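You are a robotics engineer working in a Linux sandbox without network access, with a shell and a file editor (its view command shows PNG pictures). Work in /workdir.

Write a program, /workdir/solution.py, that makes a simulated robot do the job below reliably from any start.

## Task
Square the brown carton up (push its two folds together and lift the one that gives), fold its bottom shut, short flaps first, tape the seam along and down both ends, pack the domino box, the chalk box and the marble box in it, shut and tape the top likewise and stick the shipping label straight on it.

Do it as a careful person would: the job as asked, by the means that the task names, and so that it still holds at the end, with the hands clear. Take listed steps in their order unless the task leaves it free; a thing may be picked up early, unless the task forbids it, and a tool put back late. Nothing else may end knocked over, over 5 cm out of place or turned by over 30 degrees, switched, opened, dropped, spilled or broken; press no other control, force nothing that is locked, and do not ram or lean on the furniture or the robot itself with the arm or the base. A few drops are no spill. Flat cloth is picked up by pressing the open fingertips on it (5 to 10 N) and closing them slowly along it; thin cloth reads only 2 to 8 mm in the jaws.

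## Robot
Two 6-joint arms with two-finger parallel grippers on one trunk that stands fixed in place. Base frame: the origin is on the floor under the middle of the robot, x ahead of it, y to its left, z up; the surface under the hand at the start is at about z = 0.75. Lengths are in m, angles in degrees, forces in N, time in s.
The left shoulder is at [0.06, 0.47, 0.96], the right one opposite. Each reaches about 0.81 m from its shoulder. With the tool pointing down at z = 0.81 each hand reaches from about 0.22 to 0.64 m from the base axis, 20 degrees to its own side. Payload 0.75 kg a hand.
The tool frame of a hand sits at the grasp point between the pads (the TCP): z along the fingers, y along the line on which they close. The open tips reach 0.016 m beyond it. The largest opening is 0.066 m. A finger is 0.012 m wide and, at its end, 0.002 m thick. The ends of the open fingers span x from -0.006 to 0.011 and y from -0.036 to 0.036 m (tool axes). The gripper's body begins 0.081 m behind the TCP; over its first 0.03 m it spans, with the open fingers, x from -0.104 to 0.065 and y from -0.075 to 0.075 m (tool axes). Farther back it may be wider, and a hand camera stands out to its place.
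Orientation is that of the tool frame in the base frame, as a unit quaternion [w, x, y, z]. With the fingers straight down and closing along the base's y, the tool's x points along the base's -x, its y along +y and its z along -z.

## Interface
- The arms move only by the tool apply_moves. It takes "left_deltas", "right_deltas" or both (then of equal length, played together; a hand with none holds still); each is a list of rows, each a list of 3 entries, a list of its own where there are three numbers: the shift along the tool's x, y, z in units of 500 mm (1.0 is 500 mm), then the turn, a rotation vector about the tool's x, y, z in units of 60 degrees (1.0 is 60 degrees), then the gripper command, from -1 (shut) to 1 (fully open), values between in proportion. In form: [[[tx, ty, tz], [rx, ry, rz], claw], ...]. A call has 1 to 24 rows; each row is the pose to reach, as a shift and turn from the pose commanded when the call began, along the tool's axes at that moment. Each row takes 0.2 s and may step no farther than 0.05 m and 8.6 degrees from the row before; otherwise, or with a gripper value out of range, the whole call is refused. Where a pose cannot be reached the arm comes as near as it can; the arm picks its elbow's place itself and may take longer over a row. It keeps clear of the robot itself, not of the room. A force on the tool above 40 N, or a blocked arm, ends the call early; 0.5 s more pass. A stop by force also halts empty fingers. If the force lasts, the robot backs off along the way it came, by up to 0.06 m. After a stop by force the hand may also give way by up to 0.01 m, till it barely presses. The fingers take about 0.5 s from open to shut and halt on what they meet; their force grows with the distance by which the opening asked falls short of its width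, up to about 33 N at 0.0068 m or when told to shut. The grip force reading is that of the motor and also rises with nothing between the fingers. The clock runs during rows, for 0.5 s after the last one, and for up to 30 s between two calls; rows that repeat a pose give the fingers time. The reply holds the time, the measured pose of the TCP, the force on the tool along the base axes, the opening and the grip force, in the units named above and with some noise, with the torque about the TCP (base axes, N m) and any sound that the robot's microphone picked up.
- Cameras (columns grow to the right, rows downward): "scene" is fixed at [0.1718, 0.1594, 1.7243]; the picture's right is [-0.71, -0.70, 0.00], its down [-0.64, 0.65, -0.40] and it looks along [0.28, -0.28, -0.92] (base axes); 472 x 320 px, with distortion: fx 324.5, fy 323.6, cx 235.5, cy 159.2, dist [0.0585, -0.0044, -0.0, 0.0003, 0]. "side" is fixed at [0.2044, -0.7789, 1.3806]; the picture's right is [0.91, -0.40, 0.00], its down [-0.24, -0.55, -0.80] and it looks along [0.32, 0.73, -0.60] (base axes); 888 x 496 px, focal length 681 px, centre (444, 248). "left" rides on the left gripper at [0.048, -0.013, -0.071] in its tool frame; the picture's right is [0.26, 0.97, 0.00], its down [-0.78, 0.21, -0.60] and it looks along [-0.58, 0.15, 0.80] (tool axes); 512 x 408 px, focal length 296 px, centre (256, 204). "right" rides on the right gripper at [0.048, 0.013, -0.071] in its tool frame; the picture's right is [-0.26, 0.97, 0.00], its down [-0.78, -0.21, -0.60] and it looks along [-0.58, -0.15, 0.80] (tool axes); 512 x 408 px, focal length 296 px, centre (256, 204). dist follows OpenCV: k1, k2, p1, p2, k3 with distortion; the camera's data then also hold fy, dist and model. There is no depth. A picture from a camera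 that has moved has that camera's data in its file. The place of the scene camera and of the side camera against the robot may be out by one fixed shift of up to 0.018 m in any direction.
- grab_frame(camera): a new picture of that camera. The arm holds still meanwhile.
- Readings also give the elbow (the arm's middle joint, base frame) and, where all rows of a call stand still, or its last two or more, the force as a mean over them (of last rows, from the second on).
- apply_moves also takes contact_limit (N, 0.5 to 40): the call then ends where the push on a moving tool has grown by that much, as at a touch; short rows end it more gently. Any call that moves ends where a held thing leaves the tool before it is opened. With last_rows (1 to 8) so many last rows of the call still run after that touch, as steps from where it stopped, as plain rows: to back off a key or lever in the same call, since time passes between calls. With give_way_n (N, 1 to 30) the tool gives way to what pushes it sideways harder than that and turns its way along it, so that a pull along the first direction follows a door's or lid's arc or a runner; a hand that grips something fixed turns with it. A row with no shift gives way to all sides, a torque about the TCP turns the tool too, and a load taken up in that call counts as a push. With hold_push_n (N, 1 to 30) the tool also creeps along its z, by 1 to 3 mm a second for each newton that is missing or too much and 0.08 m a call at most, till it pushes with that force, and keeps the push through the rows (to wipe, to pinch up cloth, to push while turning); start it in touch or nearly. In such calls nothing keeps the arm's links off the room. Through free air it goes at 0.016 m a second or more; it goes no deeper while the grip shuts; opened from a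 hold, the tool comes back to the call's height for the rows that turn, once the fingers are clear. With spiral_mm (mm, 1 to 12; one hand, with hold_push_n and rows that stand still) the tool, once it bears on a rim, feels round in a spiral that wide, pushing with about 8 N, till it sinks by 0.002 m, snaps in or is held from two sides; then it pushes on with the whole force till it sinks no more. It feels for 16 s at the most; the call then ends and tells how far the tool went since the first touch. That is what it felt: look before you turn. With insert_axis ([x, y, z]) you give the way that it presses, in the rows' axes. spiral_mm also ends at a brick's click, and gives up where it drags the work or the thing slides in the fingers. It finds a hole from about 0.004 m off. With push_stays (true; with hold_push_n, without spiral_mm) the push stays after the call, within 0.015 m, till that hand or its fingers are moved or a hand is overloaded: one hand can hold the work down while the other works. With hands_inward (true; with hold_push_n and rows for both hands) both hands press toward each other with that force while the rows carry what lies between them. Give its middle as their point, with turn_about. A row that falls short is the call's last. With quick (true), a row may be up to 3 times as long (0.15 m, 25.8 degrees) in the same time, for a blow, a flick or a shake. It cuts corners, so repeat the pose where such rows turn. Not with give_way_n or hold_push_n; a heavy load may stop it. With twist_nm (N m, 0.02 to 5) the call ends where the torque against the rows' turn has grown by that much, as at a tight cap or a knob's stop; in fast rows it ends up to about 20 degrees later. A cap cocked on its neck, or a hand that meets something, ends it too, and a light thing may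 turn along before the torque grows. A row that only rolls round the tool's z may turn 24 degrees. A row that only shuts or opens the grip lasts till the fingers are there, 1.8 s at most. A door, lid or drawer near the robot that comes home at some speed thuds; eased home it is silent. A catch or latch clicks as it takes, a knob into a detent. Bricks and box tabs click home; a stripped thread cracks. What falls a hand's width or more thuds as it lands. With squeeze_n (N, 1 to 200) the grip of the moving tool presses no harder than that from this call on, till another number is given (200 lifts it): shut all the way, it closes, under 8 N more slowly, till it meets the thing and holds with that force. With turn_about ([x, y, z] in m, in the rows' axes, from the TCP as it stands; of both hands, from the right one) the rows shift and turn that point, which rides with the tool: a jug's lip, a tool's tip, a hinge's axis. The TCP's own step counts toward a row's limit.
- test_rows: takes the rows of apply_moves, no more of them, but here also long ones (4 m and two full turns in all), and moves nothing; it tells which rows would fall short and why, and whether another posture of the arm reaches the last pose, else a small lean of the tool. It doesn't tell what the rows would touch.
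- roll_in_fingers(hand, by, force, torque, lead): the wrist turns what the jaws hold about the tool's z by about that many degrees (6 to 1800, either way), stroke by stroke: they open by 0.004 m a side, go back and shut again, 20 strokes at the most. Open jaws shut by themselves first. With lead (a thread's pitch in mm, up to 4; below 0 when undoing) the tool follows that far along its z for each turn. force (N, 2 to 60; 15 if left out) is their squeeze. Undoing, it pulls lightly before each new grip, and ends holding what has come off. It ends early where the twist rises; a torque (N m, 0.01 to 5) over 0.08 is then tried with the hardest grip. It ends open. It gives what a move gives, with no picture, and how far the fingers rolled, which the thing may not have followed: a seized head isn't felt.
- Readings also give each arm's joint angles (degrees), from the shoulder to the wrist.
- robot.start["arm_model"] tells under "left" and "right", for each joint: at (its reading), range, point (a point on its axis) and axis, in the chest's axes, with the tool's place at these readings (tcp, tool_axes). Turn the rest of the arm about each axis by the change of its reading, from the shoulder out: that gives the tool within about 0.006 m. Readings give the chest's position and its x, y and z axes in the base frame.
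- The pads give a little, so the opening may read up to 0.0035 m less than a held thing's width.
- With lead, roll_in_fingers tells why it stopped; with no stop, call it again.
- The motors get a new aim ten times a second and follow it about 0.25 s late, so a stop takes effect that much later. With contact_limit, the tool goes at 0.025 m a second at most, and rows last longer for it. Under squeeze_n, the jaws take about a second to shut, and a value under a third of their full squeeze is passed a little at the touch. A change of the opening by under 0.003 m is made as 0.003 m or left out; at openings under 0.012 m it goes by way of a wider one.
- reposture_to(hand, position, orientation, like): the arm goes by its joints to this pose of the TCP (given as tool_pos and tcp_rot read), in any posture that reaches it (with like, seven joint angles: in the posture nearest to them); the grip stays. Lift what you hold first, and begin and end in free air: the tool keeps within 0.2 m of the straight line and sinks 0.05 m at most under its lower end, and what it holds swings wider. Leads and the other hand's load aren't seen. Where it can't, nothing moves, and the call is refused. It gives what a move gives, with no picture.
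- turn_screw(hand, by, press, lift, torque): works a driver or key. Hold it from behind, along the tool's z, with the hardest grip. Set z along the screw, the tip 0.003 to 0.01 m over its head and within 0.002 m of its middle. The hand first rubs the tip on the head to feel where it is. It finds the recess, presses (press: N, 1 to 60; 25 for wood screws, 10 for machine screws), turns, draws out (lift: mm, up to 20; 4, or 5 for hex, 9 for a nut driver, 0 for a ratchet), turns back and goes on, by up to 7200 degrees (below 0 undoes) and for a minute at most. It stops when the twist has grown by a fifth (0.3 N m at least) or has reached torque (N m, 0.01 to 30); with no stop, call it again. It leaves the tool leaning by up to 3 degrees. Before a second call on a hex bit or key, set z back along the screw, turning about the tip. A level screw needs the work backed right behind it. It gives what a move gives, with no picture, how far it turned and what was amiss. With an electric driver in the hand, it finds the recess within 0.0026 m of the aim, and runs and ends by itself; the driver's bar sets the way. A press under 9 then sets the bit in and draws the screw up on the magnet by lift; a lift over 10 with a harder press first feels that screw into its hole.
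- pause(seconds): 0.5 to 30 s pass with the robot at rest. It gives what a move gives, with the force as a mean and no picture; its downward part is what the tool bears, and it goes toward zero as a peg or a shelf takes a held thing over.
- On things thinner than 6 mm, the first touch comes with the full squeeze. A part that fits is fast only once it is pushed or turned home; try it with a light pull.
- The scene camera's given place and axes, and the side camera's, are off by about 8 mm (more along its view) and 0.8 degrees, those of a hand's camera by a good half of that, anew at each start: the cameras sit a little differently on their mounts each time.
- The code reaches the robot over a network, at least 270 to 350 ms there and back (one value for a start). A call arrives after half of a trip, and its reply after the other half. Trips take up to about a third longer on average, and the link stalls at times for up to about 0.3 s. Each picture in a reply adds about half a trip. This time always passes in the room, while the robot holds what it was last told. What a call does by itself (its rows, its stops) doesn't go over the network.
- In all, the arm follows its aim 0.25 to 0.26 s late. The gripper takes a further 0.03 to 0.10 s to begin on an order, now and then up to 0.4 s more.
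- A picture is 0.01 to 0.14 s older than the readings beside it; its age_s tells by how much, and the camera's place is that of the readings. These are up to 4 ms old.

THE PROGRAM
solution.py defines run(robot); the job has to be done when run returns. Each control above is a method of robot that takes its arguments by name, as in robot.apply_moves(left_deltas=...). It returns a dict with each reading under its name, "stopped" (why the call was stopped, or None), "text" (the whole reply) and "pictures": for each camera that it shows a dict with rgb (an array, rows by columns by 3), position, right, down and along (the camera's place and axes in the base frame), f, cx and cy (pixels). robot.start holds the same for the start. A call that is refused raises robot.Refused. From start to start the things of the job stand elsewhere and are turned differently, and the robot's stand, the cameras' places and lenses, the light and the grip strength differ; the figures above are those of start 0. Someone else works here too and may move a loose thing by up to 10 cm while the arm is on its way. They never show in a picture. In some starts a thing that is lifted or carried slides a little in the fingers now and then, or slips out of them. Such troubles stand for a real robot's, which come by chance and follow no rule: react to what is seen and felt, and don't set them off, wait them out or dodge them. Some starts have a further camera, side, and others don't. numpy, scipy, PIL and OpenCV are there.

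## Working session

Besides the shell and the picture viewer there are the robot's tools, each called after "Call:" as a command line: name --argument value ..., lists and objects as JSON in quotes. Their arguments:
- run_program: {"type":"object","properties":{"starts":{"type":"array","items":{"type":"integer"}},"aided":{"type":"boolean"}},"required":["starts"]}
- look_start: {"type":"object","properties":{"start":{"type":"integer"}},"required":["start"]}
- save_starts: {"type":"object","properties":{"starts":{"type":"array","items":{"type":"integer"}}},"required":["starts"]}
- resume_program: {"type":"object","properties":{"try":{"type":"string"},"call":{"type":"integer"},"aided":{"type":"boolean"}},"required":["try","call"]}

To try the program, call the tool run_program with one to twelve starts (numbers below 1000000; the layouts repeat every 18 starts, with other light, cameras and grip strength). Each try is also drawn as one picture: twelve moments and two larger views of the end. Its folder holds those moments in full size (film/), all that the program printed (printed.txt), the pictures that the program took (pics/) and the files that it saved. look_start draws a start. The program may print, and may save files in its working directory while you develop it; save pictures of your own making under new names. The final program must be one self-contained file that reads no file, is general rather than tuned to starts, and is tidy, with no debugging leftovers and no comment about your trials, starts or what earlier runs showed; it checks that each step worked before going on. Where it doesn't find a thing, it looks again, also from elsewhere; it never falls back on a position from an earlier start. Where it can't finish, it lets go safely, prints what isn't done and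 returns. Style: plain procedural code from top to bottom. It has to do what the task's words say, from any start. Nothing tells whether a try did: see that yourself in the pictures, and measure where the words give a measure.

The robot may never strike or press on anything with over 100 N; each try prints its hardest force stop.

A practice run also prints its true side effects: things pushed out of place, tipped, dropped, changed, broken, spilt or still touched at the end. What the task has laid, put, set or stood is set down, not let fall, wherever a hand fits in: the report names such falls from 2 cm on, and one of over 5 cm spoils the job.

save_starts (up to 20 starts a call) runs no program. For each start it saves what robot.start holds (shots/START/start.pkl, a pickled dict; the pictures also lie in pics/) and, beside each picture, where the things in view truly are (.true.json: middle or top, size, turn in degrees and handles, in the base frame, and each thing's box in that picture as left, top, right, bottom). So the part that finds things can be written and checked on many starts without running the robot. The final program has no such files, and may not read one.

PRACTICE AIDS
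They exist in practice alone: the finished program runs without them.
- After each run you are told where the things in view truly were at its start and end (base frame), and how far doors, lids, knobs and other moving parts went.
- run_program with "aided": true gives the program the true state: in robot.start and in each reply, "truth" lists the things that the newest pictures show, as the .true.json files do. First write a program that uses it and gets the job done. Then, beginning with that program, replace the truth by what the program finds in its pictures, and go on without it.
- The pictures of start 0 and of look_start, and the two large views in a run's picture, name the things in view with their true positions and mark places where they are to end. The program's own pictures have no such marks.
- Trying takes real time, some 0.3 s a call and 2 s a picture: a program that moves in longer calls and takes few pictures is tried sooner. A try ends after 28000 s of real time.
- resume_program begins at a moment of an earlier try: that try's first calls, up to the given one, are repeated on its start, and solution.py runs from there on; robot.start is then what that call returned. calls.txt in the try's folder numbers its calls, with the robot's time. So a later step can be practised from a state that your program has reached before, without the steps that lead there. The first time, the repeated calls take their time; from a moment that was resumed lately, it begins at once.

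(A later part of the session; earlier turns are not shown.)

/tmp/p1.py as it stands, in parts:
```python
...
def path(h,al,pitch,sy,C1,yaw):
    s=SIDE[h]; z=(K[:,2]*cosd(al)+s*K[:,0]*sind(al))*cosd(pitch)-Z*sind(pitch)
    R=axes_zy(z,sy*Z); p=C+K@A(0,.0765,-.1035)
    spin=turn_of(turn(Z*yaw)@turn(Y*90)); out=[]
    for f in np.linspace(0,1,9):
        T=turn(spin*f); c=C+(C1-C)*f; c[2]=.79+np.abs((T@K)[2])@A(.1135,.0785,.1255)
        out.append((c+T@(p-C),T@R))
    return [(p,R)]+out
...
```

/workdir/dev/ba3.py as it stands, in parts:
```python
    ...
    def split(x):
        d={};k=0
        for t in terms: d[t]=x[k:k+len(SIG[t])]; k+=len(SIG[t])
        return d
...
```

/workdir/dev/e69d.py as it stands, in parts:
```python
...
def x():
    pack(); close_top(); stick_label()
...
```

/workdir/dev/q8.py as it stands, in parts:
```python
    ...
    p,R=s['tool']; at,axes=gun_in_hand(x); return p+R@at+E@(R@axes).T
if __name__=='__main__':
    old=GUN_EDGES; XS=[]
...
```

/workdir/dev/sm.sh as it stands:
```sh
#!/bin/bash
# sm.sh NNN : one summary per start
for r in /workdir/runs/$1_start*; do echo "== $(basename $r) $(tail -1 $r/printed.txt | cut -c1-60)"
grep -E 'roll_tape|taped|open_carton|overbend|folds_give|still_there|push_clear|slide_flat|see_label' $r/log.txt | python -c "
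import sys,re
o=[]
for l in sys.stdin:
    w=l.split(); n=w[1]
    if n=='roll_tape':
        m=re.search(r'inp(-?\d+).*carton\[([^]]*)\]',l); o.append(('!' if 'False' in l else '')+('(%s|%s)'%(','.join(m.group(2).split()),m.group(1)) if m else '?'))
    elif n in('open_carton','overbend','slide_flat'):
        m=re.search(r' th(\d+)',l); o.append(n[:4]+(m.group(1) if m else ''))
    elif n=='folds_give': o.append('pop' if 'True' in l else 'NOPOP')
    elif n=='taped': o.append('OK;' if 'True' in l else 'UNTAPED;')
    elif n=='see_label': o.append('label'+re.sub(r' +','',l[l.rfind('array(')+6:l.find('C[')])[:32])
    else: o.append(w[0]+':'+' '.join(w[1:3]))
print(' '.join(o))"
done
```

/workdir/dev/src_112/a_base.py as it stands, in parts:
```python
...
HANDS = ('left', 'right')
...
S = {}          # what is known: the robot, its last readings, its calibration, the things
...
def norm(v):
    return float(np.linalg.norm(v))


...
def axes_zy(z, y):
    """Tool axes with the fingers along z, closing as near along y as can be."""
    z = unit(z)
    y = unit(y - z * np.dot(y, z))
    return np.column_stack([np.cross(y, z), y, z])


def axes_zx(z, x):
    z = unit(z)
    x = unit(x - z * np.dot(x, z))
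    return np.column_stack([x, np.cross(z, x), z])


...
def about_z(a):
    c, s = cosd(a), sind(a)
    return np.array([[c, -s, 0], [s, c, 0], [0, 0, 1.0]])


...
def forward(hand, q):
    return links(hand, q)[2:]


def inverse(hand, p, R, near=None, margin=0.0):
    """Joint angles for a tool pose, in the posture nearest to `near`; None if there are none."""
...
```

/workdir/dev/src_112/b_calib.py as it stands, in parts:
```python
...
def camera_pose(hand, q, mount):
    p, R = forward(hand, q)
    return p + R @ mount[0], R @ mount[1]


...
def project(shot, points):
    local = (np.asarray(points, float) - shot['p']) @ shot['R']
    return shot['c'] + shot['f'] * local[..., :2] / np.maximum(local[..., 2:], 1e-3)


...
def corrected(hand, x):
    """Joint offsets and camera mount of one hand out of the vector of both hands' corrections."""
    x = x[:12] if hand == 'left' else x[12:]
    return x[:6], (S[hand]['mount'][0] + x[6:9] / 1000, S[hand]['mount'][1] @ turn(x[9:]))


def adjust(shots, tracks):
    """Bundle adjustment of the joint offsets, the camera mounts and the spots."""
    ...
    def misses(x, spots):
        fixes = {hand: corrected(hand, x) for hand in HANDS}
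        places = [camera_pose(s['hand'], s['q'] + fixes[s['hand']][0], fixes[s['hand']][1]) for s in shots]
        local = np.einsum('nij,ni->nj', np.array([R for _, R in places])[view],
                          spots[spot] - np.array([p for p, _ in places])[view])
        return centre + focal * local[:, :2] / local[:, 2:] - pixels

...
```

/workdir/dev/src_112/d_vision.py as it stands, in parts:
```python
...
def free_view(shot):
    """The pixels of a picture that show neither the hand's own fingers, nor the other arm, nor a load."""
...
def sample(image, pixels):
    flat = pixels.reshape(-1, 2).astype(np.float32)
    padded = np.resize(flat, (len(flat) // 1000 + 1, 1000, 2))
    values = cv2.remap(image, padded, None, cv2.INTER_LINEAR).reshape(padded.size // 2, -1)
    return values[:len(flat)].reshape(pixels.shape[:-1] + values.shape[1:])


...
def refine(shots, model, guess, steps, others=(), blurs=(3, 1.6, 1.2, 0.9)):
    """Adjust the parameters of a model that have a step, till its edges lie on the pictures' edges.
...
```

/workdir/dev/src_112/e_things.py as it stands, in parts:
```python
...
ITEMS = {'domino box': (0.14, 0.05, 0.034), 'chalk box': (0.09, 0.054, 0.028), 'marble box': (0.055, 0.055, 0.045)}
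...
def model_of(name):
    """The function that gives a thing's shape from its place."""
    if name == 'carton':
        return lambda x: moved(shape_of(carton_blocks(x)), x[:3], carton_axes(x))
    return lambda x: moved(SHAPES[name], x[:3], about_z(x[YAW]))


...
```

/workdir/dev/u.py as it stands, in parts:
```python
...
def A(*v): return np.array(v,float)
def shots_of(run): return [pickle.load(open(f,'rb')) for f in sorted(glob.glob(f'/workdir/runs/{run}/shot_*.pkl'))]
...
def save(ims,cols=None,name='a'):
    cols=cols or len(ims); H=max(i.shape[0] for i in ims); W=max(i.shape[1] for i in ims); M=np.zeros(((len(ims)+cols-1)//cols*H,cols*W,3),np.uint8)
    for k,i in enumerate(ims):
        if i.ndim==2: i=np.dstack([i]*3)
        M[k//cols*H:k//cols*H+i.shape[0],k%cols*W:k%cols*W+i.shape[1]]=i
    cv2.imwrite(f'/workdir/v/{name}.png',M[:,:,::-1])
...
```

```bash
cd /workdir; bash dev/sm.sh 113 | cut -c1-220; cat src/b_calib.py
```

```text
== 113_start72 The carton is packed, taped and labelled.
slid2 pop open82 over93 (-126,4,31|-7) (-33,-1,65|-1) (95,-2,63|-1) (125,-3,-4|8) OK; 355:still_there chalk 367:still_there chalk 381:push_clear (array([ 393:still_there chalk 406:push_clear (array([ (-125,9,31|-7) (-31,
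== 113_start73 The carton is packed, taped and labelled.
pop open83 over93 (-125,0,30|-7) (-28,-3,65|-1) (93,-3,65|-3) (128,-11,-3|7) OK; (-126,-1,34|-6) (-25,1,65|-0) (98,0,64|-1) (127,-7,-2|6) OK; label[-4.,32.,131.]),-112.0,28,[0.909 label[3.,30.,53.]),-110.0,0,[0.855,0.
== 113_start74 Not done: packing the boxes; shutting and taping the top; st
slid2 pop open84 over93 (-125,-2,28|-20) (-34,-3,65|-1) (91,-1,64|-6) (126,6,-1|16) OK; 368:still_there chalk 381:still_there chalk 394:push_clear (array([
== 113_start75 The carton is packed, taped and labelled.
slid2 pop open83 over93 (-125,10,29|-7) (-28,4,65|-0) (96,2,64|-2) (126,4,-5|8) OK; 413:still_there marble (-124,10,31|-6) (-27,-2,65|-0) (97,-2,64|-1) (126,-5,-4|7) OK; label[-7.,31.,132.]),-111.0,28,[0.911 label[5.,29.
== 113_start76 The carton is packed, taped and labelled.
slid2 pop open77 over93 (-125,-1,31|-5) (-37,1,65|-1) (90,1,64|-1) (127,4,-8|9) OK; (-127,-1,26|-6) (-34,-2,65|-1) (92,3,64|-1) (126,-1,-8|8) OK; 554:still_there label label[-7.,31.,129.]),-113.0,28,[0.908 label[1.,33.,5
== 113_start78 Not done: finding the things; squaring the carton up; shutti

== 113_start89 The carton is packed, taped and labelled.
slid2 pop open73 over92 (-126,5,32|-6) (-31,-3,65|-0) (97,1,65|-1) (128,-14,-4|7) OK; 386:still_there marble 494:still_there gun (-125,3,31|-6) (-26,2,65|0) (97,3,64|-1) (125,1,-3|6) OK; label[-4.,35.,126.]),-119.0,29,[0
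== 113_start95 The carton is packed, taped and labelled.
slid2 pop open80 over92 186:still_there gun (-126,-3,32|-6) (-33,2,65|-1) (88,7,65|-2) (125,4,-6|9) OK; (-126,5,30|-7) (-30,1,65|-1) (91,7,64|-2) (127,5,-6|9) OK; label[-38.,344.,29.]),-84.0,0,[0.831, 592:still_there lab


# ---------------------------------------------------------------- cameras and their calibration

SURVEY = {
    'left': [[67, 0, 110, -21, 75, 52], [67, -5, 112, -21, 53, 111], [38, 30, 58, 7, 93, 89],
             [0, 19, 117, 78, 80, 24], [33, 6, 128, 97, 45, 23], [-9, 8, 131, 79, 69, -12],
             [38, 29, 65, 18, 89, -50], [18, 15, 82, 14, 88, -94], [72, 0, 109, -34, 90, -26]],
    'right': [[39, 21, 68, 5, 102, 79], [56, 8, 102, -24, 70, 96], [53, -16, 121, 26, 43, 61],
              [72, 6, 117, -42, 93, 9], [71, 8, 119, -56, 70, -5], [24, 19, 83, 14, 80, -82],
              [37, 34, 45, 3, 115, -58], [-2, 26, 107, 72, 85, -4], [-19, -6, 133, 56, 65, 3]]}


def begin(robot):
    S.update(robot=robot, read=robot.start, table=0.75, things={}, heard='')
    for hand in HANDS:
        p, R = read_pose(hand)
        shot = robot.start['pictures'][hand]
        Rc = Rotation.from_matrix(np.column_stack([shot['right'], shot['down'], shot['along']])).as_matrix()
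        S[hand] = dict(offset=np.zeros(6), friction=np.ones(6), gain=np.ones(3), grip=1.0,
                       mount=(R.T @ (shot['position'] - p), R.T @ Rc))
    for hand in HANDS:
        empty(hand)
        sync(hand)


def camera_pose(hand, q, mount):
    p, R = forward(hand, q)
    return p + R @ mount[0], R @ mount[1]


def balanced(hand, rgb):
    return np.clip(np.round(rgb * S[hand]['gain']), 0, 255).astype(np.uint8)


def colour_gain(shots):
    """The factors that take a camera's colour cast away: they give wood and card in front of the robot their usual tone."""
    spots = list(product(np.arange(0.3, 0.55, 0.01), np.arange(-0.38, 0, 0.01), [S['table']]))
    colours = np.vstack([sample(shot['rgb'], project(shot, spots)) for shot in shots]).astype(float)
    colours = colours[(colours[:, 0] > np.maximum(1.08 * colours[:, 2], 70)) & (colours.max(1) < 250)]
    return WOOD_TONE / np.median(colours / colours[:, 1:2], 0) if len(colours) > 100 else np.ones(3)


def picture(hand):
    """A picture from a hand, with its camera's calibrated place."""
    shot = call('grab_frame', camera=hand)['pictures'][hand]
    return situated(dict(rgb=balanced(hand, shot['rgb']), f=shot['f'], c=np.array([shot['cx'], shot['cy']]) - 0.5,
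                         hand=hand, q=read_joints(hand), other=read_joints(OTHER[hand]), gap=gap(hand)))


def situated(shot):
    """Add to a picture where its camera was and which parts of the robot stand in its view."""
    hand, other = shot['hand'], OTHER[shot['hand']]
    q = shot['q'] + S[hand]['offset']
    shot['p'], shot['R'] = camera_pose(hand, q, S[hand]['mount'])
    shot['tool'] = p, R = forward(hand, q)
    finger = np.vstack([FINGER, FINGER_ROOT]) + [0, shot['gap'] / 2, 0]
    elbow, wrist, p2, R2 = links(other, shot['other'] + S[other]['offset'])
    ball = 0.05 * np.vstack([np.eye(3), -np.eye(3)])
    points = p2 + gripper_points(0.05) @ R2.T
    shot['masks'] = [p + finger @ R.T, p + finger * [1, -1, 1] @ R.T, points[:2 * len(FINGER)], points[2 * len(FINGER):],
                     np.vstack([wrist + ball, elbow + ball])]
    shot['masks'] += [at + S[h]['load'] @ axes.T for h, at, axes in ((hand, p, R), (other, p2, R2)) if S[h]['load'] is not None]
    return shot


def project(shot, points):
    local = (np.asarray(points, float) - shot['p']) @ shot['R']
    return shot['c'] + shot['f'] * local[..., :2] / np.maximum(local[..., 2:], 1e-3)


def rays(shot, pixels):
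    flat = (np.asarray(pixels, float) - shot['c']) / shot['f']
    return np.concatenate([flat, np.ones(flat.shape[:-1] + (1,))], -1) @ shot['R'].T


def on_level(shot, pixels, z):
    d = rays(shot, pixels)
    return shot['p'] + d * ((z - shot['p'][2]) / np.minimum(d[..., 2], -1e-3))[..., None]


def feature_tracks(shots):
    """Spots of texture seen in three or more pictures: picture index, spot index, pixel, first guess of the spots."""
    sift = cv2.SIFT_create(2500, contrastThreshold=0.01)
    found = []
    for shot in shots:
        keys, words = sift.detectAndCompute(cv2.cvtColor(shot['rgb'], cv2.COLOR_RGB2GRAY), None)
        pixels = np.array([key.pt for key in keys]) - 0.25
        spots = on_level(shot, pixels, 0.76)
        keep = (spots[:, 0] > 0.15) & (spots[:, 0] < 1.0) & (np.abs(spots[:, 1]) < 0.7)
        found.append((pixels[keep], words[keep], spots[keep]))
    group = {}
    for i, (pa, wa, sa) in enumerate(found):
        for j, (pb, wb, sb) in enumerate(found[:i]):
            pairs = np.array([(m[0].queryIdx, m[0].trainIdx) for m in cv2.BFMatcher().knnMatch(wa, wb, k=2)
                              if len(m) == 2 and m[0].distance < 0.78 * m[1].distance], int).reshape(-1, 2)
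            a, b = pairs.T
            pairs = pairs[(np.linalg.norm(sa[a] - sb[b], axis=1) < 0.13) & (np.linalg.norm(pa[a] - pb[b], axis=1) > 4)]
            if len(pairs) < 12:
                continue
            _, good = cv2.findEssentialMat((pa[pairs[:, 0]] - shots[i]['c']) / shots[i]['f'],
                                           (pb[pairs[:, 1]] - shots[j]['c']) / shots[j]['f'],
                                           np.eye(3), cv2.RANSAC, 0.999, 1 / shots[i]['f'])
            if good is not None and (good > 0).sum() >= 12:
                for a, b in pairs[good.ravel() > 0]:
                    joined = group.get((i, a), {(i, a)}) | group.get((j, b), {(j, b)})
                    group.update({member: joined for member in joined})
    tracks = sorted({tuple(sorted(t)) for t in group.values() if len(t) >= 3 and len({i for i, _ in t}) == len(t)})
    if len(tracks) < 60:
        raise Failed('too little texture on the table to calibrate the arms')
    return (np.array([i for t in tracks for i, _ in t]), np.array([n for n, t in enumerate(tracks) for _ in t]),
            np.array([found[i][0][k] for t in tracks for i, k in t]),
            np.array([np.median([found[i][2][k] for i, k in t], axis=0) for t in tracks]))


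def corrected(hand, x):
    """Joint offsets and camera mount of one hand out of the vector of both hands' corrections."""
    x = x[:12] if hand == 'left' else x[12:]
    return x[:6], (S[hand]['mount'][0] + x[6:9] / 1000, S[hand]['mount'][1] @ turn(x[9:]))


def adjust(shots, tracks):
    """Bundle adjustment of the joint offsets, the camera mounts and the spots."""
    view, spot, pixels, first = tracks
    spread = np.array([2, 1, 1, 4, 2, 4, 5, 5, 5, 0.5, 0.5, 0.5] * 2)
    centre, focal = np.array([s['c'] for s in shots])[view], np.array([s['f'] for s in shots])[view, None]

    def misses(x, spots):
        fixes = {hand: corrected(hand, x) for hand in HANDS}
        places = [camera_pose(s['hand'], s['q'] + fixes[s['hand']][0], fixes[s['hand']][1]) for s in shots]
        local = np.einsum('nij,ni->nj', np.array([R for _, R in places])[view],
                          spots[spot] - np.array([p for p, _ in places])[view])
        return centre + focal * local[:, :2] / local[:, 2:] - pixels

    x, spots = np.zeros(24), first.copy()
    for k in range(24):
        r = misses(x, spots)
        weight = 2 / np.sqrt(1 + (r ** 2).sum(1) / max(0.7, 30 * 0.75 ** k) ** 2)[:, None, None]
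        Jx = np.stack([(misses(x + d, spots) - r) / 1e-4 for d in np.eye(24) * 1e-4], -1) * weight
        Js = np.stack([(misses(x, spots + d) - r) / 1e-6 for d in np.eye(3) * 1e-6], -1) * weight
        hold = 1 / (0.03 if k < 6 else 0.2) ** 2
        D, B, g = np.tile(np.eye(3) * hold, (len(spots), 1, 1)), np.zeros((len(spots), 3, 24)), (spots - first) * hold
        np.add.at(D, spot, np.einsum('nki,nkj->nij', Js, Js))
        np.add.at(B, spot, np.einsum('nki,nkj->nij', Js, Jx))
        np.add.at(g, spot, np.einsum('nki,nk->ni', Js, r * weight[..., 0]))
        D = np.linalg.inv(D)
        A = np.einsum('nki,nkj->ij', Jx, Jx) + np.diag(spread ** -2) - np.einsum('nki,nkj->ij', B, D @ B)
        step = -np.linalg.solve(A, np.einsum('nki,nk->i', Jx, r * weight[..., 0]) + x / spread ** 2
                                - np.einsum('nki,nk->i', D @ B, g))
        x = x + step
        spots = spots - np.einsum('nij,nj->ni', D, g + B @ step)
    if np.median(np.linalg.norm(misses(x, spots), axis=1)) > 1.2:
        raise Failed('the pictures do not agree, so the arms are not calibrated')
    return x


def calibrate():
    """Look at the table from many sides and work out the true joint angles and camera places."""
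    shots, lags = [], {hand: [] for hand in HANDS}
    for k in range(len(SURVEY['left'])):
        play({hand: joint_track(hand, [np.array(SURVEY[hand][k], float)], 1.0, 0.04) for hand in HANDS})
        call('pause', seconds=0.5)
        for hand in HANDS:
            arm = S[hand]
            lags[hand].append((trailing(hand, arm['aim'], arm['way']) - trailing(hand, arm['aim'], 0 * arm['way']),
                               arm['aim'] - joints(hand)))
            shots.append(picture(hand))
    x = adjust(shots, feature_tracks(shots))
    for hand in HANDS:
        arm = S[hand]
        given, short = np.moveaxis(np.array(lags[hand]), 1, 0)
        arm['friction'] = 1 + (given * short).sum(0) / ((given ** 2).sum(0) + 0.4)
        arm['offset'], arm['mount'] = corrected(hand, x)
        arm['aim'] = arm['aim'] + arm['offset']
        arm['gain'] = colour_gain([shot for shot in shots if shot['hand'] == hand])
    shots = [situated(dict(shot, rgb=balanced(shot['hand'], shot['rgb']))) for shot in shots]
    for shot in shots[-2:]:
        S[shot['hand']]['view'] = dict(f=shot['f'], c=shot['c'], free=free_view(dict(shot, masks=shot['masks'][:2])))
    return shotsgrep: /workdir/runs/113_start78/log.txt: No such file or directory
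```

View /workdir/runs/113_start78/film.png

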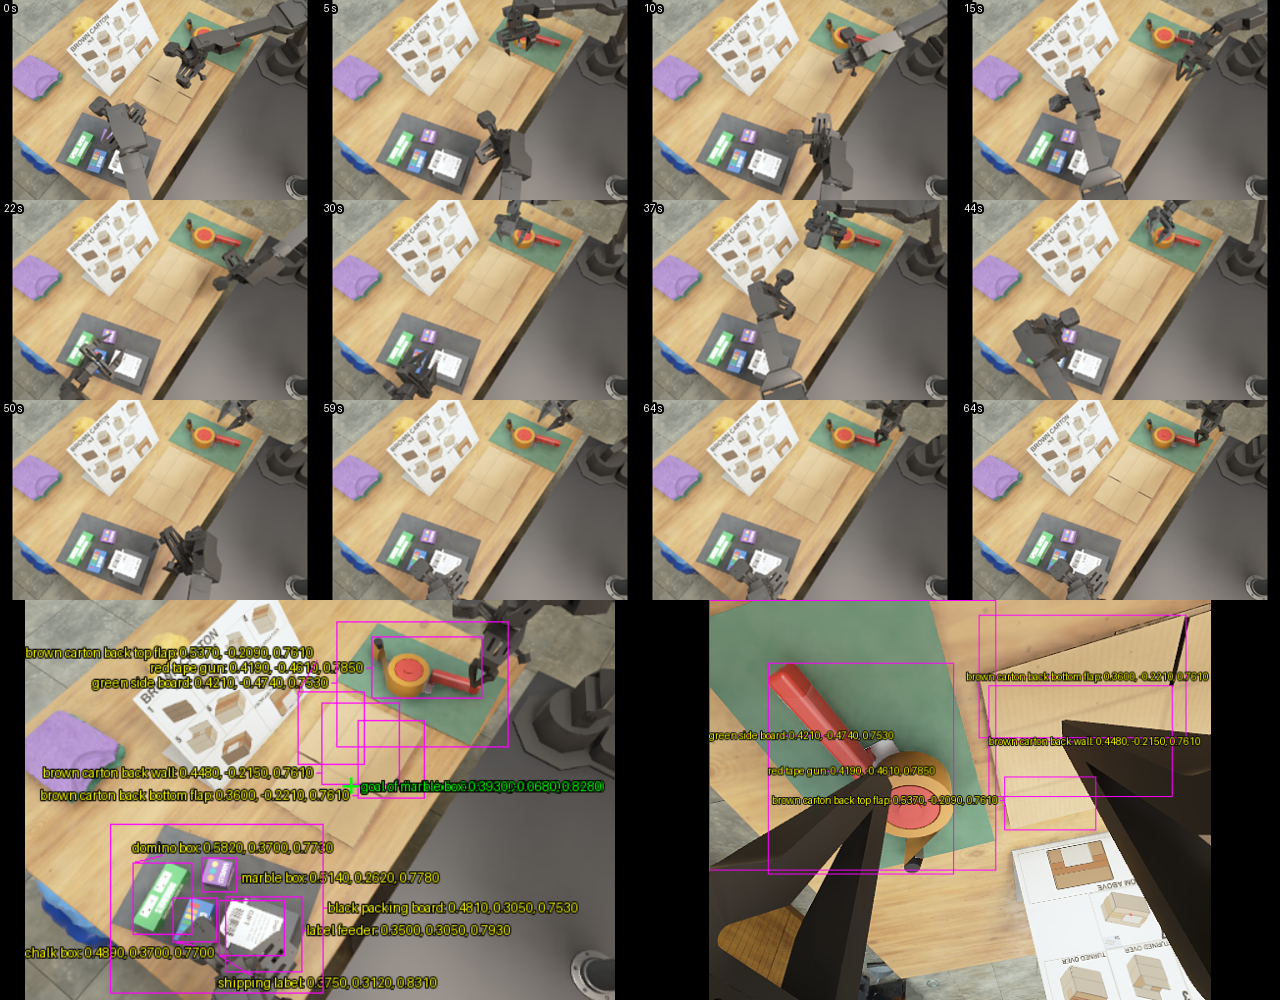

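```bash
cd /workdir; ls -ld --time-style=full-iso runs/113_*/film.png runs/113_*/shot_*0.pkl 2>/dev/null | grep film | awk '{print $7,$9}'; ls runs/113_start78 | head -30; grep -n 'shot_' dev/dbg.py | head; sed -n 1,30p dev/q44.py
```

```text
00:00:00.000000000 runs/113_start72/film.png
00:00:00.000000000 runs/113_start73/film.png
00:00:00.000000000 runs/113_start74/film.png
00:00:00.000000000 runs/113_start75/film.png
00:00:00.000000000 runs/113_start76/film.png
00:00:00.000000000 runs/113_start78/film.png
00:00:00.000000000 runs/113_start89/film.png
00:00:00.000000000 runs/113_start95/film.png
calls.txt
film
film.png
marks.txt
pics
printed.txt
shot_005.pkl
shot_006.pkl
shot_009.pkl
shot_010.pkl
shot_013.pkl
shot_014.pkl
shot_017.pkl
shot_018.pkl
shot_021.pkl
shot_022.pkl
shot_025.pkl
shot_026.pkl
shot_029.pkl
shot_030.pkl
shot_033.pkl
shot_034.pkl
shot_037.pkl
shot_038.pkl
solution.py
state_failed.pkl
trace.txt
23:    s=_picture(hand); s['n']=DBG['n']; pickle.dump(dict(s,truth=DBG.get('now'),things=dict(S['things'])),open('shot_%03d.pkl'%DBG['n'],'wb')); return s
# survey regression: carton place, and the other things, against truth
exec(open('/workdir/dev/u.py').read())
import time
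DBG={}; src=open('dev/dbg.py').read(); exec(src[src.index('def ctruth'):src.index('def side')])
def look(*a,**k): raise Failed('extra look')
for run in sys.argv[1:]:
    D=state(run,'survey1'); old=dict(S['things'])
    shots=[pickle.load(open(f,'rb')) for f in sorted(glob.glob(f'/workdir/runs/{run}/shot_*.pkl'))[:18]]
    for s in shots: s.pop('free',None)
    for h in HANDS: S[h].setdefault('load',None); S[h]['gain']=colour_gain([s for s in shots if s['hand']==h])
    shots=[situated(dict(s,rgb=balanced(s['hand'],s['rgb']))) for s in shots]
    calibrate=lambda: shots
    S['things']={}; S['table']=.75; t=time.time(); note=''
    try: survey()
    except Failed as e: note=str(e)
    print(run,note,' '.join('%s %.0f'%(k[:3],1000*norm(S['things'][k][:2]-old[k][:2])) for k in S['things'] if k in old),'|',np.round(S['things'].get('carton',np.zeros(3))[:2]*1000),ctext(D['T'])[:22],'%.0fs'%(time.time()-t),flush=True)
```

```bash
cd /workdir; cat > dev/q47.py <<'EOF'
exec(open('/workdir/dev/u.py').read())
sh=shots_of(sys.argv[1])[:18]
save([cv2.resize(s['rgb'],None,fx=.5,fy=.5,interpolation=cv2.INTER_AREA) for s in sh],6)
EOF
python dev/q47.py 113_start78
```

```text
(no output)
```

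View /workdir/v/a.png

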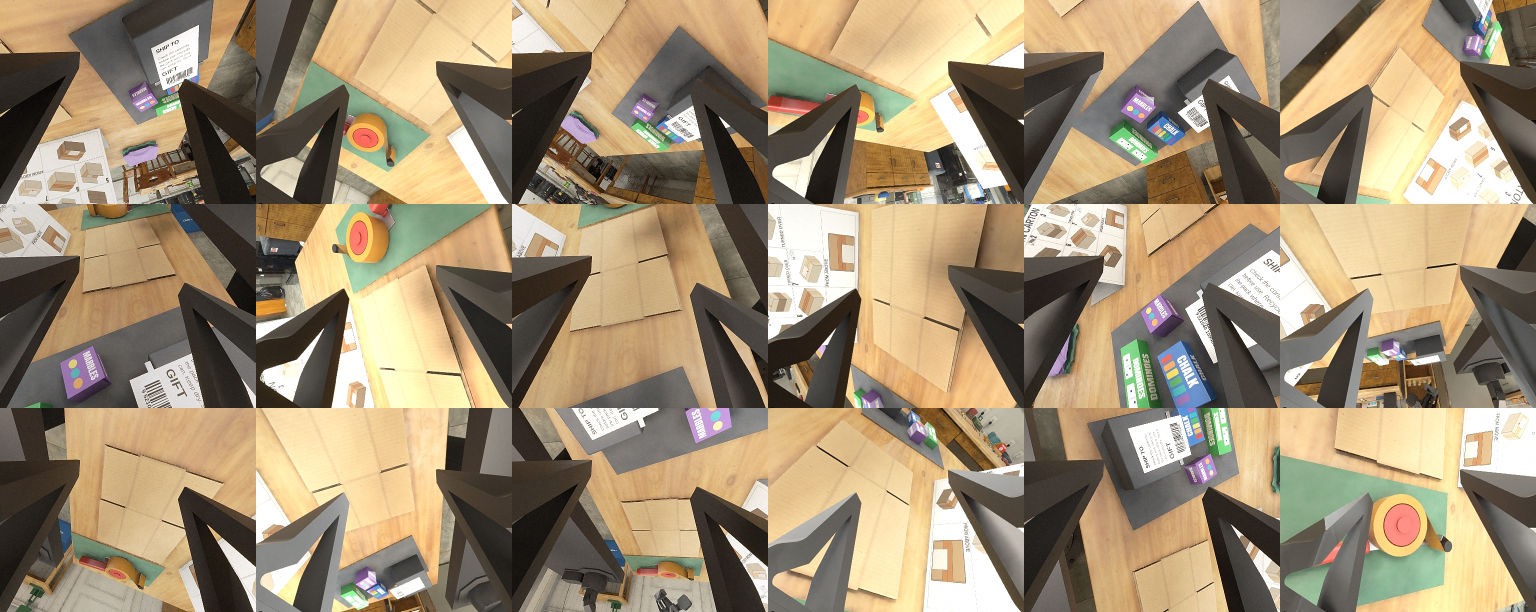

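```bash
cd /workdir; sed -n 1,60p src/d_vision.py; ls -d runs/09[7-9]_* runs/10[0-7]_* runs/113_* | while read r; do [ -f $r/shot_005.pkl ] && [ -f $r/shot_038.pkl ] && echo -n "${r#runs/} "; done
```

```text
# ---------------------------------------------------------------- fitting shapes to pictures

def line_edges(*corners, piece=0.02):
    """A chain of straight lines cut into short pieces: an array of (start, end)."""
    chains = [np.linspace(a, b, int(norm(np.subtract(b, a)) / piece + 0.7) + 1) for a, b in zip(corners, corners[1:])]
    return np.concatenate([np.stack([chain[:-1], chain[1:]], 1) for chain in chains])


def ring_edges(centre, radius, count, first=0, last=360):
    points = centre + radius * np.array([heading(a) for a in np.linspace(first, last, count + 1)])
    return np.stack([points[:-1], points[1:]], 1)


def block_edges(box):
    centre, R, half = box
    pieces = []
    for k in range(3):
        line = np.linspace(-half[k], half[k], int(half[k] * 100 + 0.63) + 1)[:, None] * R[:, k]
        for i, j in ((1, 1), (1, -1), (-1, 1), (-1, -1)):
            points = centre + line + i * half[k - 1] * R[:, k - 1] + j * half[k - 2] * R[:, k - 2]
            pieces.append(np.stack([points[:-1], points[1:]], 1))
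    return np.concatenate(pieces)


def shape_of(blocks):
    """A shape is an array of edge pieces with a list of the blocks that fill it."""
    return np.concatenate([block_edges(box) for box in blocks]), list(blocks)


def moved(shape, p, R):
    return p + shape[0] @ R.T, [(p + R @ centre, R @ axes, half) for centre, axes, half in shape[1]]


def hidden(eye, points, blocks):
    """Which points are hidden from the eye by the blocks."""
    out = np.zeros(len(points), bool)
    for centre, R, half in blocks:
        start, way = (eye - centre) @ R, (points - eye) @ R + 1e-9
        a, b = (0.0004 - half - start) / way, (half - 0.0004 - start) / way
        near, far = np.minimum(a, b).max(1), np.maximum(a, b).min(1)
        out |= (near < far) & (near < 1) & (far > 0)
    return out


def free_view(shot):
    """The pixels of a picture that show neither the hand's own fingers, nor the other arm, nor a load."""
    if 'free' not in shot:
        free = np.zeros(shot['rgb'].shape[:2], np.uint8)
        free[3:-3, 3:-3] = 1
        for points in shot['masks']:
            points = points[(points - shot['p']) @ shot['R'][:, 2] > 0.008]
            if len(points) > 2:
                hull = cv2.convexHull(np.clip(project(shot, points), -3000, 3000).astype(np.int32))
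                cv2.fillConvexPoly(free, hull, 0)
                cv2.polylines(free, [hull], True, 0, 16)
        shot['free'] = free
    return shot['free']

097_start14 097_start15 097_start16 097_start29 097_start30 097_start31 098_start25 098_start31 098_start36 098_start37 098_start40 098_start41 098_start42 098_start43 101_start44 101_start45 101_start46 101_start47 101_start49 101_start53 101_start54 101_start55 101_start56 101_start57 101_start59 101_start60 107_start62 107_start63 107_start64 107_start65 107_start71 107_start77 107_start82 107_start85 113_start72 113_start73 113_start74 113_start75 113_start76 113_start78 113_start89 113_start95 
```

```bash
cd /workdir; cat > dev/q48.py <<'EOF'
exec(open('/workdir/dev/u.py').read())
import time
old_tracks=feature_tracks
src=open('src/b_calib.py').read()
exec(src[src.index('def feature_tracks'):src.index('def corrected')].replace('< 60','< 1').replace('def feature_tracks','def old_tracks'))
exec(src[src.index('def adjust'):src.index('def calibrate')].replace('    return x\n','    return x,np.linalg.inv(A),np.linalg.norm(misses(x, spots), axis=1)\n').replace('> 1.2','> 99'))
if os.path.exists('dev/v48.py'): exec(open('dev/v48.py').read())
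def load(run):
    shots=[pickle.load(open(f,'rb')) for f in sorted(glob.glob(f'/workdir/runs/{run}/shot_*.pkl'))[:18]]
    for s in shots:
        p,R=s['tool']; S[s['hand']]=dict(mount=(R.T@(s['p']-p),R.T@s['R']),offset=np.zeros(6),load=None); s.pop('free',None)
    S['table']=.75
    return shots
POSES=[(A(.4,-.16,.93),axes_zy(-Z,Y)),(A(.4,-.1,.78),axes_zy(-Z,X)),(A(.33,-.13,.95),axes_zx(A(.2,-.7,-.6),-Z))]
def tips(x):
    out=[]
    for h in HANDS:
        for p,R in POSES:
            if h=='right': p,R=p*1,(R if R[1,2]>-.1 else axes_zx(A(.2,.7,-.6),-Z))
            q=inverse(h,p,R)
            if q is None: q=inverse(h,p,R@about_z(180))
            out.append(forward(h,q+corrected(h,x)[0])[0])
    return np.array(out)
def report(shots,f):
    t=time.time(); tr=f(shots); t=time.time()-t; x,C,r=adjust(shots,tr)
    J=np.stack([(tips(x+d)-tips(x)).ravel()/1e-3 for d in np.eye(24)*1e-3],-1)
    sd=np.sqrt(np.diag(J@C@J.T)).reshape(6,3); per=np.bincount(tr[0],minlength=18)
    return x,'n%4d L%4d R%4d min%3d res%.2f out%.2f sd L%.1f R%.1f %.0fs'%(len(tr[3]),per[0::2].sum(),per[1::2].sum(),np.sort(per)[2],np.median(r),(r>2).mean(),1000*np.linalg.norm(sd[:3],axis=1).mean(),1000*np.linalg.norm(sd[3:],axis=1).mean(),t)
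if __name__=='__main__':
  for run in sys.argv[1:]:
    shots=load(run); a,ta=report(shots,old_tracks)
    if 'new_tracks' in globals():
        b,tb=report(shots,new_tracks); d=np.linalg.norm(tips(a)-tips(b),axis=1)*1000
        print(run[4:],ta,'|',tb,'| d L%.1f R%.1f'%(d[:3].mean(),d[3:].mean()),flush=True)
    else: print(run,ta,flush=True)
EOF
rm -f dev/v48.py; (python dev/q48.py 113_start72 113_start73 113_start74 113_start75 113_start76 113_start78 113_start89 113_start95 > /tmp/a.txt 2>&1 &); python dev/q48.py 107_start62 107_start63 107_start64 107_start65 107_start71 107_start77 107_start82 107_start85 101_start60 098_start42; cat /tmp/a.txt
```

```text
Traceback (most recent call last):
  File "/workdir/dev/q48.py", line 31, in <module>
    shots=load(run); a,ta=report(shots,old_tracks)
                          ~~~~~~^^^^^^^^^^^^^^^^^^
  File "/workdir/dev/q48.py", line 26, in report
    J=np.stack([(tips(x+d)-tips(x)).ravel()/1e-3 for d in np.eye(24)*1e-3],-1)
                 ~~~~^^^^^
  File "/workdir/dev/q48.py", line 22, in tips
    out.append(forward(h,q+corrected(h,x)[0])[0])
                         ~^~~~~~~~~~~~~~~~~~
TypeError: unsupported operand type(s) for +: 'NoneType' and 'float'
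```

```bash
cd /workdir; python - <<'EOF'
s=open('dev/q48.py').read()
a=s.index('POSES='); b=s.index('def report')
s=s[:a]+'''POSES={'left':[(A(.36,.0,.8),axes_zy(-Z,Y)),(A(.42,0,.77),axes_zx(A(0,-.3,-1),Y)),(A(.33,-.13,.95),axes_zx(A(.4,-.7,-.6),-Z))],
 'right':[(A(.4,-.16,.93),axes_zy(-Z,Y)),(A(.42,-.38,.78),axes_zx(A(0,.15,-1),Y)),(A(.45,-.17,.95),axes_zx(A(.2,.7,-.6),-Z))]}
QS={h:[inverse(h,*t) for t in POSES[h]] for h in HANDS}
def tips(x): return np.array([forward(h,q+corrected(h,x)[0])[0] for h in HANDS for q in QS[h]])
'''+s[b:]
open('dev/q48.py','w').write(s)
EOF
(python dev/q48.py 113_start72 113_start73 113_start74 113_start75 113_start76 113_start78 113_start89 113_start95 > /tmp/a.txt 2>&1 &); python dev/q48.py 107_start62 107_start63 107_start64 107_start65 107_start71 107_start77 107_start82 107_start85 101_start60 098_start42; cat /tmp/a.txt
```

```text
107_start62 n 102 L 317 R  37 min  0 res0.26 out0.07 sd L2.4 R2.7 3s
107_start63 n 129 L 330 R 125 min 10 res0.32 out0.11 sd L0.8 R0.6 4s
107_start64 n 150 L 381 R 153 min 12 res0.26 out0.09 sd L1.1 R0.7 5s
107_start65 n 172 L 414 R 260 min 15 res0.34 out0.06 sd L0.6 R0.5 7s
107_start71 n 172 L 286 R 332 min 20 res0.30 out0.05 sd L0.7 R0.5 7s
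107_start77 n 124 L 217 R 216 min 13 res0.28 out0.09 sd L1.2 R0.7 6s
107_start82 n 161 L 399 R 211 min 17 res0.28 out0.05 sd L0.8 R0.5 5s
107_start85 n 141 L 234 R 279 min 13 res0.30 out0.07 sd L1.1 R0.7 5s
101_start60 n 163 L 426 R 158 min  5 res0.32 out0.08 sd L0.7 R0.6 4s
098_start42 n 153 L 532 R  45 min  0 res0.27 out0.05 sd L1.1 R1.1 4s
113_start72 n 131 L 304 R 174 min  7 res0.27 out0.06 sd L0.9 R0.6 4s
113_start73 n 204 L 567 R 171 min 12 res0.28 out0.06 sd L0.8 R0.7 4s
113_start74 n 140 L 384 R 107 min  6 res0.21 out0.05 sd L1.2 R0.9 4s
113_start75 n 276 L 655 R 397 min 22 res0.29 out0.06 sd L0.5 R0.4 6s
113_start76 n 173 L 434 R 204 min 13 res0.34 out0.10 sd L0.8 R0.6 9s
113_start78 n  58 L 110 R  87 min  0 res0.31 out0.07 sd L2.4 R1.4 4s
113_start89 n 184 L 274 R 377 min 16 res0.31 out0.04 sd L0.7 R0.5 4s
113_start95 n 114 L 209 R 181 min 12 res0.39 out0.13 sd L1.3 R0.9 6s
```

```bash
cd /workdir; sed -n 60,110p src/d_vision.py; cat > dev/v48.py <<'EOF'
PAR=dict(res=0.0012,ct=0.02,n=1500,ratio=0.8,far=0.62,eps=4,sig=8,up=1,minlen=3)
for kv in os.environ.get('P','').split(): k,v=kv.split('='); PAR[k]=float(v)
def spots_of(shot):
    """Spots of texture in a picture, described as seen from straight above: pixels, descriptors, places."""
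    res=PAR['res']
    grid = np.dstack(np.meshgrid(np.arange(0.2, 0.9, res), np.arange(0.6, -0.7, -res), [0.76]))
    at = project(shot, grid).astype(np.float32)
    grey = cv2.remap(shot['rgb'].astype(np.float32).mean(2), at, None, cv2.INTER_CUBIC)
    free = cv2.remap(free_view(shot), at, None, cv2.INTER_NEAREST) * (np.linalg.norm(grid - shot['p'], axis=-1) < PAR['far'])
    if not free.any(): return np.zeros((0,2)),np.zeros((0,128),np.float32),np.zeros((0,3))
    x0,y0,w,h=cv2.boundingRect(free.astype(np.uint8)); cut=np.s_[y0:y0+h,x0:x0+w]
    grey,free,grid=grey[cut],free[cut].astype(np.uint8),grid[cut]
    fine = grey - cv2.GaussianBlur(grey, (0, 0), PAR['sig'])
    image = np.clip(128 + 50 * fine / np.sqrt(cv2.GaussianBlur(fine ** 2, (0, 0), PAR['sig']) + PAR['eps'] ** 2), 0, 255).astype(np.uint8)
    sift = cv2.SIFT_create(contrastThreshold=PAR['ct'])
    keys = sorted(sift.detect(image, free), key=lambda key: -key.response)
    if PAR['up']:
        keys = list({key.pt: key for key in keys}.values())
        for key in keys: key.angle = 0
    keys, words = sift.compute(image, keys[:int(PAR['n'])])
    if words is None: return np.zeros((0,2)),np.zeros((0,128),np.float32),np.zeros((0,3))
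    spots = grid[0, 0] + (np.array([key.pt for key in keys]) - 0.25) @ [X, -Y] * res
    return project(shot, spots), np.sqrt(words / words.sum(1, keepdims=True)), spots
def new_tracks(shots):
    found = [spots_of(shot) for shot in shots]
    group = {}
    for i, (pa, wa, sa) in enumerate(found):
        for j, (pb, wb, sb) in enumerate(found[:i]):
            if min(len(pa),len(pb))<12: continue
            unlike = np.sqrt(np.maximum(2 - 2 * wa @ wb.T, 0)) + (cdist(sa, sb) > 0.13)
            a = np.arange(len(pa)); b = unlike.argmin(1); two = np.partition(unlike, 1, axis=1)
            pairs = np.c_[a, b][(two[:, 0] < PAR['ratio'] * np.minimum(two[:, 1], 0.8)) & (unlike.argmin(0)[b] == a)]
            if len(pairs) < 12:
                continue
            _, good = cv2.findEssentialMat((pa[pairs[:, 0]] - shots[i]['c']) / shots[i]['f'],
                                           (pb[pairs[:, 1]] - shots[j]['c']) / shots[j]['f'],
                                           np.eye(3), cv2.RANSAC, 0.999, 1 / shots[i]['f'])
            if good is not None and (good > 0).sum() >= 12:
                for a, b in pairs[good.ravel() > 0]:
                    joined = group.get((i, a), {(i, a)}) | group.get((j, b), {(j, b)})
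                    group.update({member: joined for member in joined})
    tracks = sorted({tuple(sorted(t)) for t in group.values() if len(t) >= PAR['minlen'] and len({i for i, _ in t}) == len(t)})
    return (np.array([i for t in tracks for i, _ in t]), np.array([n for n, t in enumerate(tracks) for _ in t]),
            np.array([found[i][0][k] for t in tracks for i, k in t]),
            np.array([np.median([found[i][2][k] for i, k in t], axis=0) for t in tracks]))
EOF
(python dev/q48.py 113_start74 113_start75 113_start78  113_start95 > /tmp/a.txt 2>&1 &); python dev/q48.py 107_start62 107_start63 107_start77 098_start42; sleep 3; cat /tmp/a.txt
```

```text
def near_card(shot):
    """The pixels of a picture that have the colour of card, or lie beside such."""
    red, green, blue = np.moveaxis(cv2.blur(shot['rgb'], (3, 3)).astype(np.float32), 2, 0)
    card = (red > 1.15 * blue + 5) & (red > 0.97 * green) & (green > blue)
    return cv2.dilate(cv2.erode(card.astype(np.uint8), np.ones((3, 3))), np.ones((13, 13)))


def slopes(shot, blur, card=False):
    """The colour steps across the picture's columns and rows, as relative changes; if asked, only those at card."""
    level = np.log(shot['rgb'].astype(np.float32) + 25)
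    level = cv2.GaussianBlur(level + 1.5 * (level - level.mean(2, keepdims=True)), (0, 0), blur)
    scale = 1.25 * (blur + 0.5) * (near_card(shot)[..., None].astype(np.float32) if card else 1)
    return [cv2.Sobel(level, cv2.CV_32F, *way, ksize=1) * scale for way in ((1, 0), (0, 1))]


def sample(image, pixels):
    flat = pixels.reshape(-1, 2).astype(np.float32)
    padded = np.resize(flat, (len(flat) // 1000 + 1, 1000, 2))
    values = cv2.remap(image, padded, None, cv2.INTER_LINEAR).reshape(padded.size // 2, -1)
    return values[:len(flat)].reshape(pixels.shape[:-1] + values.shape[1:])


def edge_strength(shot, steps, ends, samples=4, most=1.0):
    """How clearly each piece with these ends (..., 2, 2) lies on an edge of the picture, and how much it counts."""
    along = ends[..., 1, :] - ends[..., 0, :]
    length = np.linalg.norm(along, axis=-1) + 1e-6
    pixels = ends[..., :1, :] + (np.arange(samples)[:, None] + 0.5) / samples * along[..., None, :]
    right, down = (sample(image, pixels).mean(-2) for image in steps)
    step = np.linalg.norm(right * along[..., 1:] - down * along[..., :1], axis=-1) / length
    seen = sample(free_view(shot), pixels).min((-1, -2)) * np.minimum(length / 10, 1)
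    return (np.log1p(np.minimum(step, most) / 0.03) - 0.7) * seen, seen


def in_sight(shot, shape, others=()):
    middle = shape[0].mean(1)
    return ~hidden(shot['p'], middle, [*shape[1], *others]) & ((middle - shot['p']) @ shot['R'][:, 2] > 0.03)


def best_shots(shots, shape, count):
    """The pictures that show most of a shape."""
    def shown(shot):
        ends = project(shot, shape[0][in_sight(shot, shape)])
        return (sample(free_view(shot), ends).min((1, 2)) * np.linalg.norm(ends[:, 1] - ends[:, 0], axis=1) ** 0.5).sum()
    return sorted(shots, key=shown, reverse=True)[:count] if len(shots) > count else shots


def distinct(found, keep, angle):
    """The best few places out of (score, x, y, yaw) that differ from each other."""
    best = []
start62 n 102 L 317 R  37 min  0 res0.26 out0.07 sd L2.4 R2.7 3s | n 394 L1002 R 715 min 40 res0.33 out0.06 sd L0.3 R0.3 13s | d L5.9 R3.8
start63 n 129 L 330 R 125 min 10 res0.32 out0.11 sd L0.8 R0.6 4s | n 659 L1635 R 927 min 77 res0.32 out0.05 sd L0.3 R0.2 15s | d L1.9 R1.1
start77 n 124 L 217 R 216 min 13 res0.28 out0.09 sd L1.2 R0.7 7s | n 568 L 808 R1571 min 74 res0.34 out0.08 sd L0.3 R0.2 16s | d L1.6 R1.6
start42 n 153 L 532 R  45 min  0 res0.27 out0.05 sd L1.1 R1.1 5s | n 933 L3015 R1002 min 53 res0.27 out0.04 sd L0.2 R0.2 8s | d L1.1 R0.9
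start74 n 140 L 384 R 107 min  6 res0.21 out0.05 sd L1.2 R0.9 3s | n 630 L1540 R1061 min 69 res0.33 out0.05 sd L0.3 R0.2 12s | d L0.5 R1.2
start75 n 276 L 655 R 397 min 22 res0.29 out0.06 sd L0.5 R0.4 5s | n1176 L2247 R3119 min188 res0.30 out0.03 sd L0.2 R0.1 11s | d L0.2 R0.3
start78 n  58 L 110 R  87 min  0 res0.31 out0.07 sd L2.4 R1.4 4s | n 502 L1029 R1170 min 51 res0.35 out0.06 sd L0.3 R0.2 10s | d L5.4 R3.0
start95 n 114 L 209 R 181 min 12 res0.39 out0.13 sd L1.3 R0.9 6s | n 405 L1003 R 642 min 36 res0.44 out0.18 sd L0.4 R0.3 15s | d L2.1 R2.6
```

```bash
cd /workdir; cat > dev/q49.py <<'EOF'
__name__='x'
exec(open('/workdir/dev/q48.py').read())
NAMES={'domino box':'domino box','chalk box':'chalk box','marble box':'marble box'}
tot={}
for run in sys.argv[1:]:
    shots=load(run); mounts={h:S[h]['mount'] for h in HANDS}
    xs={'old':adjust(shots,old_tracks(shots))[0],'new':adjust(shots,new_tracks(shots))[0]}
    later=shots_of(run)[18:]; res={k:{h:[] for h in HANDS} for k in xs}
    for s in later:
        if not s.get('truth'): continue
        for name in NAMES:
            t=s['truth'].get(name)
            if not t or name not in s['things']: continue
            c=A(*t['centre']); x=np.r_[c[:2],c[2]-ITEMS[name][2]/2,t['yaw']]
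            if norm(x[:3]-s['things'][name][:3])>.012 or x[2]>.76 or x[1]<-.1: continue
            x[3]=s['things'][name][3]
            model=model_of(name); ends=project(s,model(x)[0])
            if sample(free_view(s),ends).min((1,2)).mean()<.8 or norm(s['p']-c)>.4 or (c-s['p'])@s['R'][:,2]<.05: continue
            r={}
            for k,v in xs.items():
                h=s['hand']; S[h]['mount']=mounts[h]; off,mount=corrected(h,v)
                s2=dict(s); s2['p'],s2['R']=camera_pose(h,s['q']+off,mount)
                f,st,_=refine([s2],model,x,[.001,.001,0,.8],[],(3,1.6,1.2,.9)); r[k]=(f-x)[:2]*1000,st
            if min(st for _,st in r.values())>1.6:
                for k in r: res[k][s['hand']].append(r[k][0])
    line=run[4:]
    for h in HANDS:
        if res['old'][h]:
            line+=' | %s n%d '%(h[0],len(res['old'][h]))+' '.join('%s %.1f'%(k,np.sqrt(np.mean(np.sum(np.square(res[k][h]),1)))) for k in xs)
    print(line,flush=True)
EOF
(python dev/q49.py 113_start72 113_start73 113_start74 113_start75 113_start76 113_start89 113_start95 > /tmp/a.txt 2>&1 &); python dev/q49.py 107_start62 107_start63 107_start65 107_start77 107_start85 098_start42 101_start60; sleep 20; cat /tmp/a.txt
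```

```text
start62 | l n8 old 5.0 new 2.9 | r n1 old 4.3 new 0.7
start63 | l n7 old 1.9 new 2.3 | r n2 old 1.5 new 2.2
start65 | l n1 old 2.3 new 2.2 | r n1 old 2.0 new 2.0
start77 | l n2 old 9.1 new 10.1 | r n2 old 7.8 new 7.4
start85 | l n2 old 5.9 new 5.2 | r n3 old 4.7 new 4.2
start42 | l n1 old 9.0 new 8.6
start60 | l n4 old 5.8 new 6.7
start72 | l n11 old 9.0 new 9.0 | r n2 old 8.8 new 8.3
start73 | l n2 old 4.7 new 5.6 | r n1 old 4.5 new 4.9
start74 | l n1 old 6.1 new 5.9
start75 | l n5 old 6.7 new 6.9 | r n1 old 5.3 new 5.4
start76 | l n2 old 7.8 new 7.9 | r n1 old 7.8 new 7.9
start89 | r n2 old 7.1 new 6.9
start95 | r n1 old 10.4 new 8.2
```

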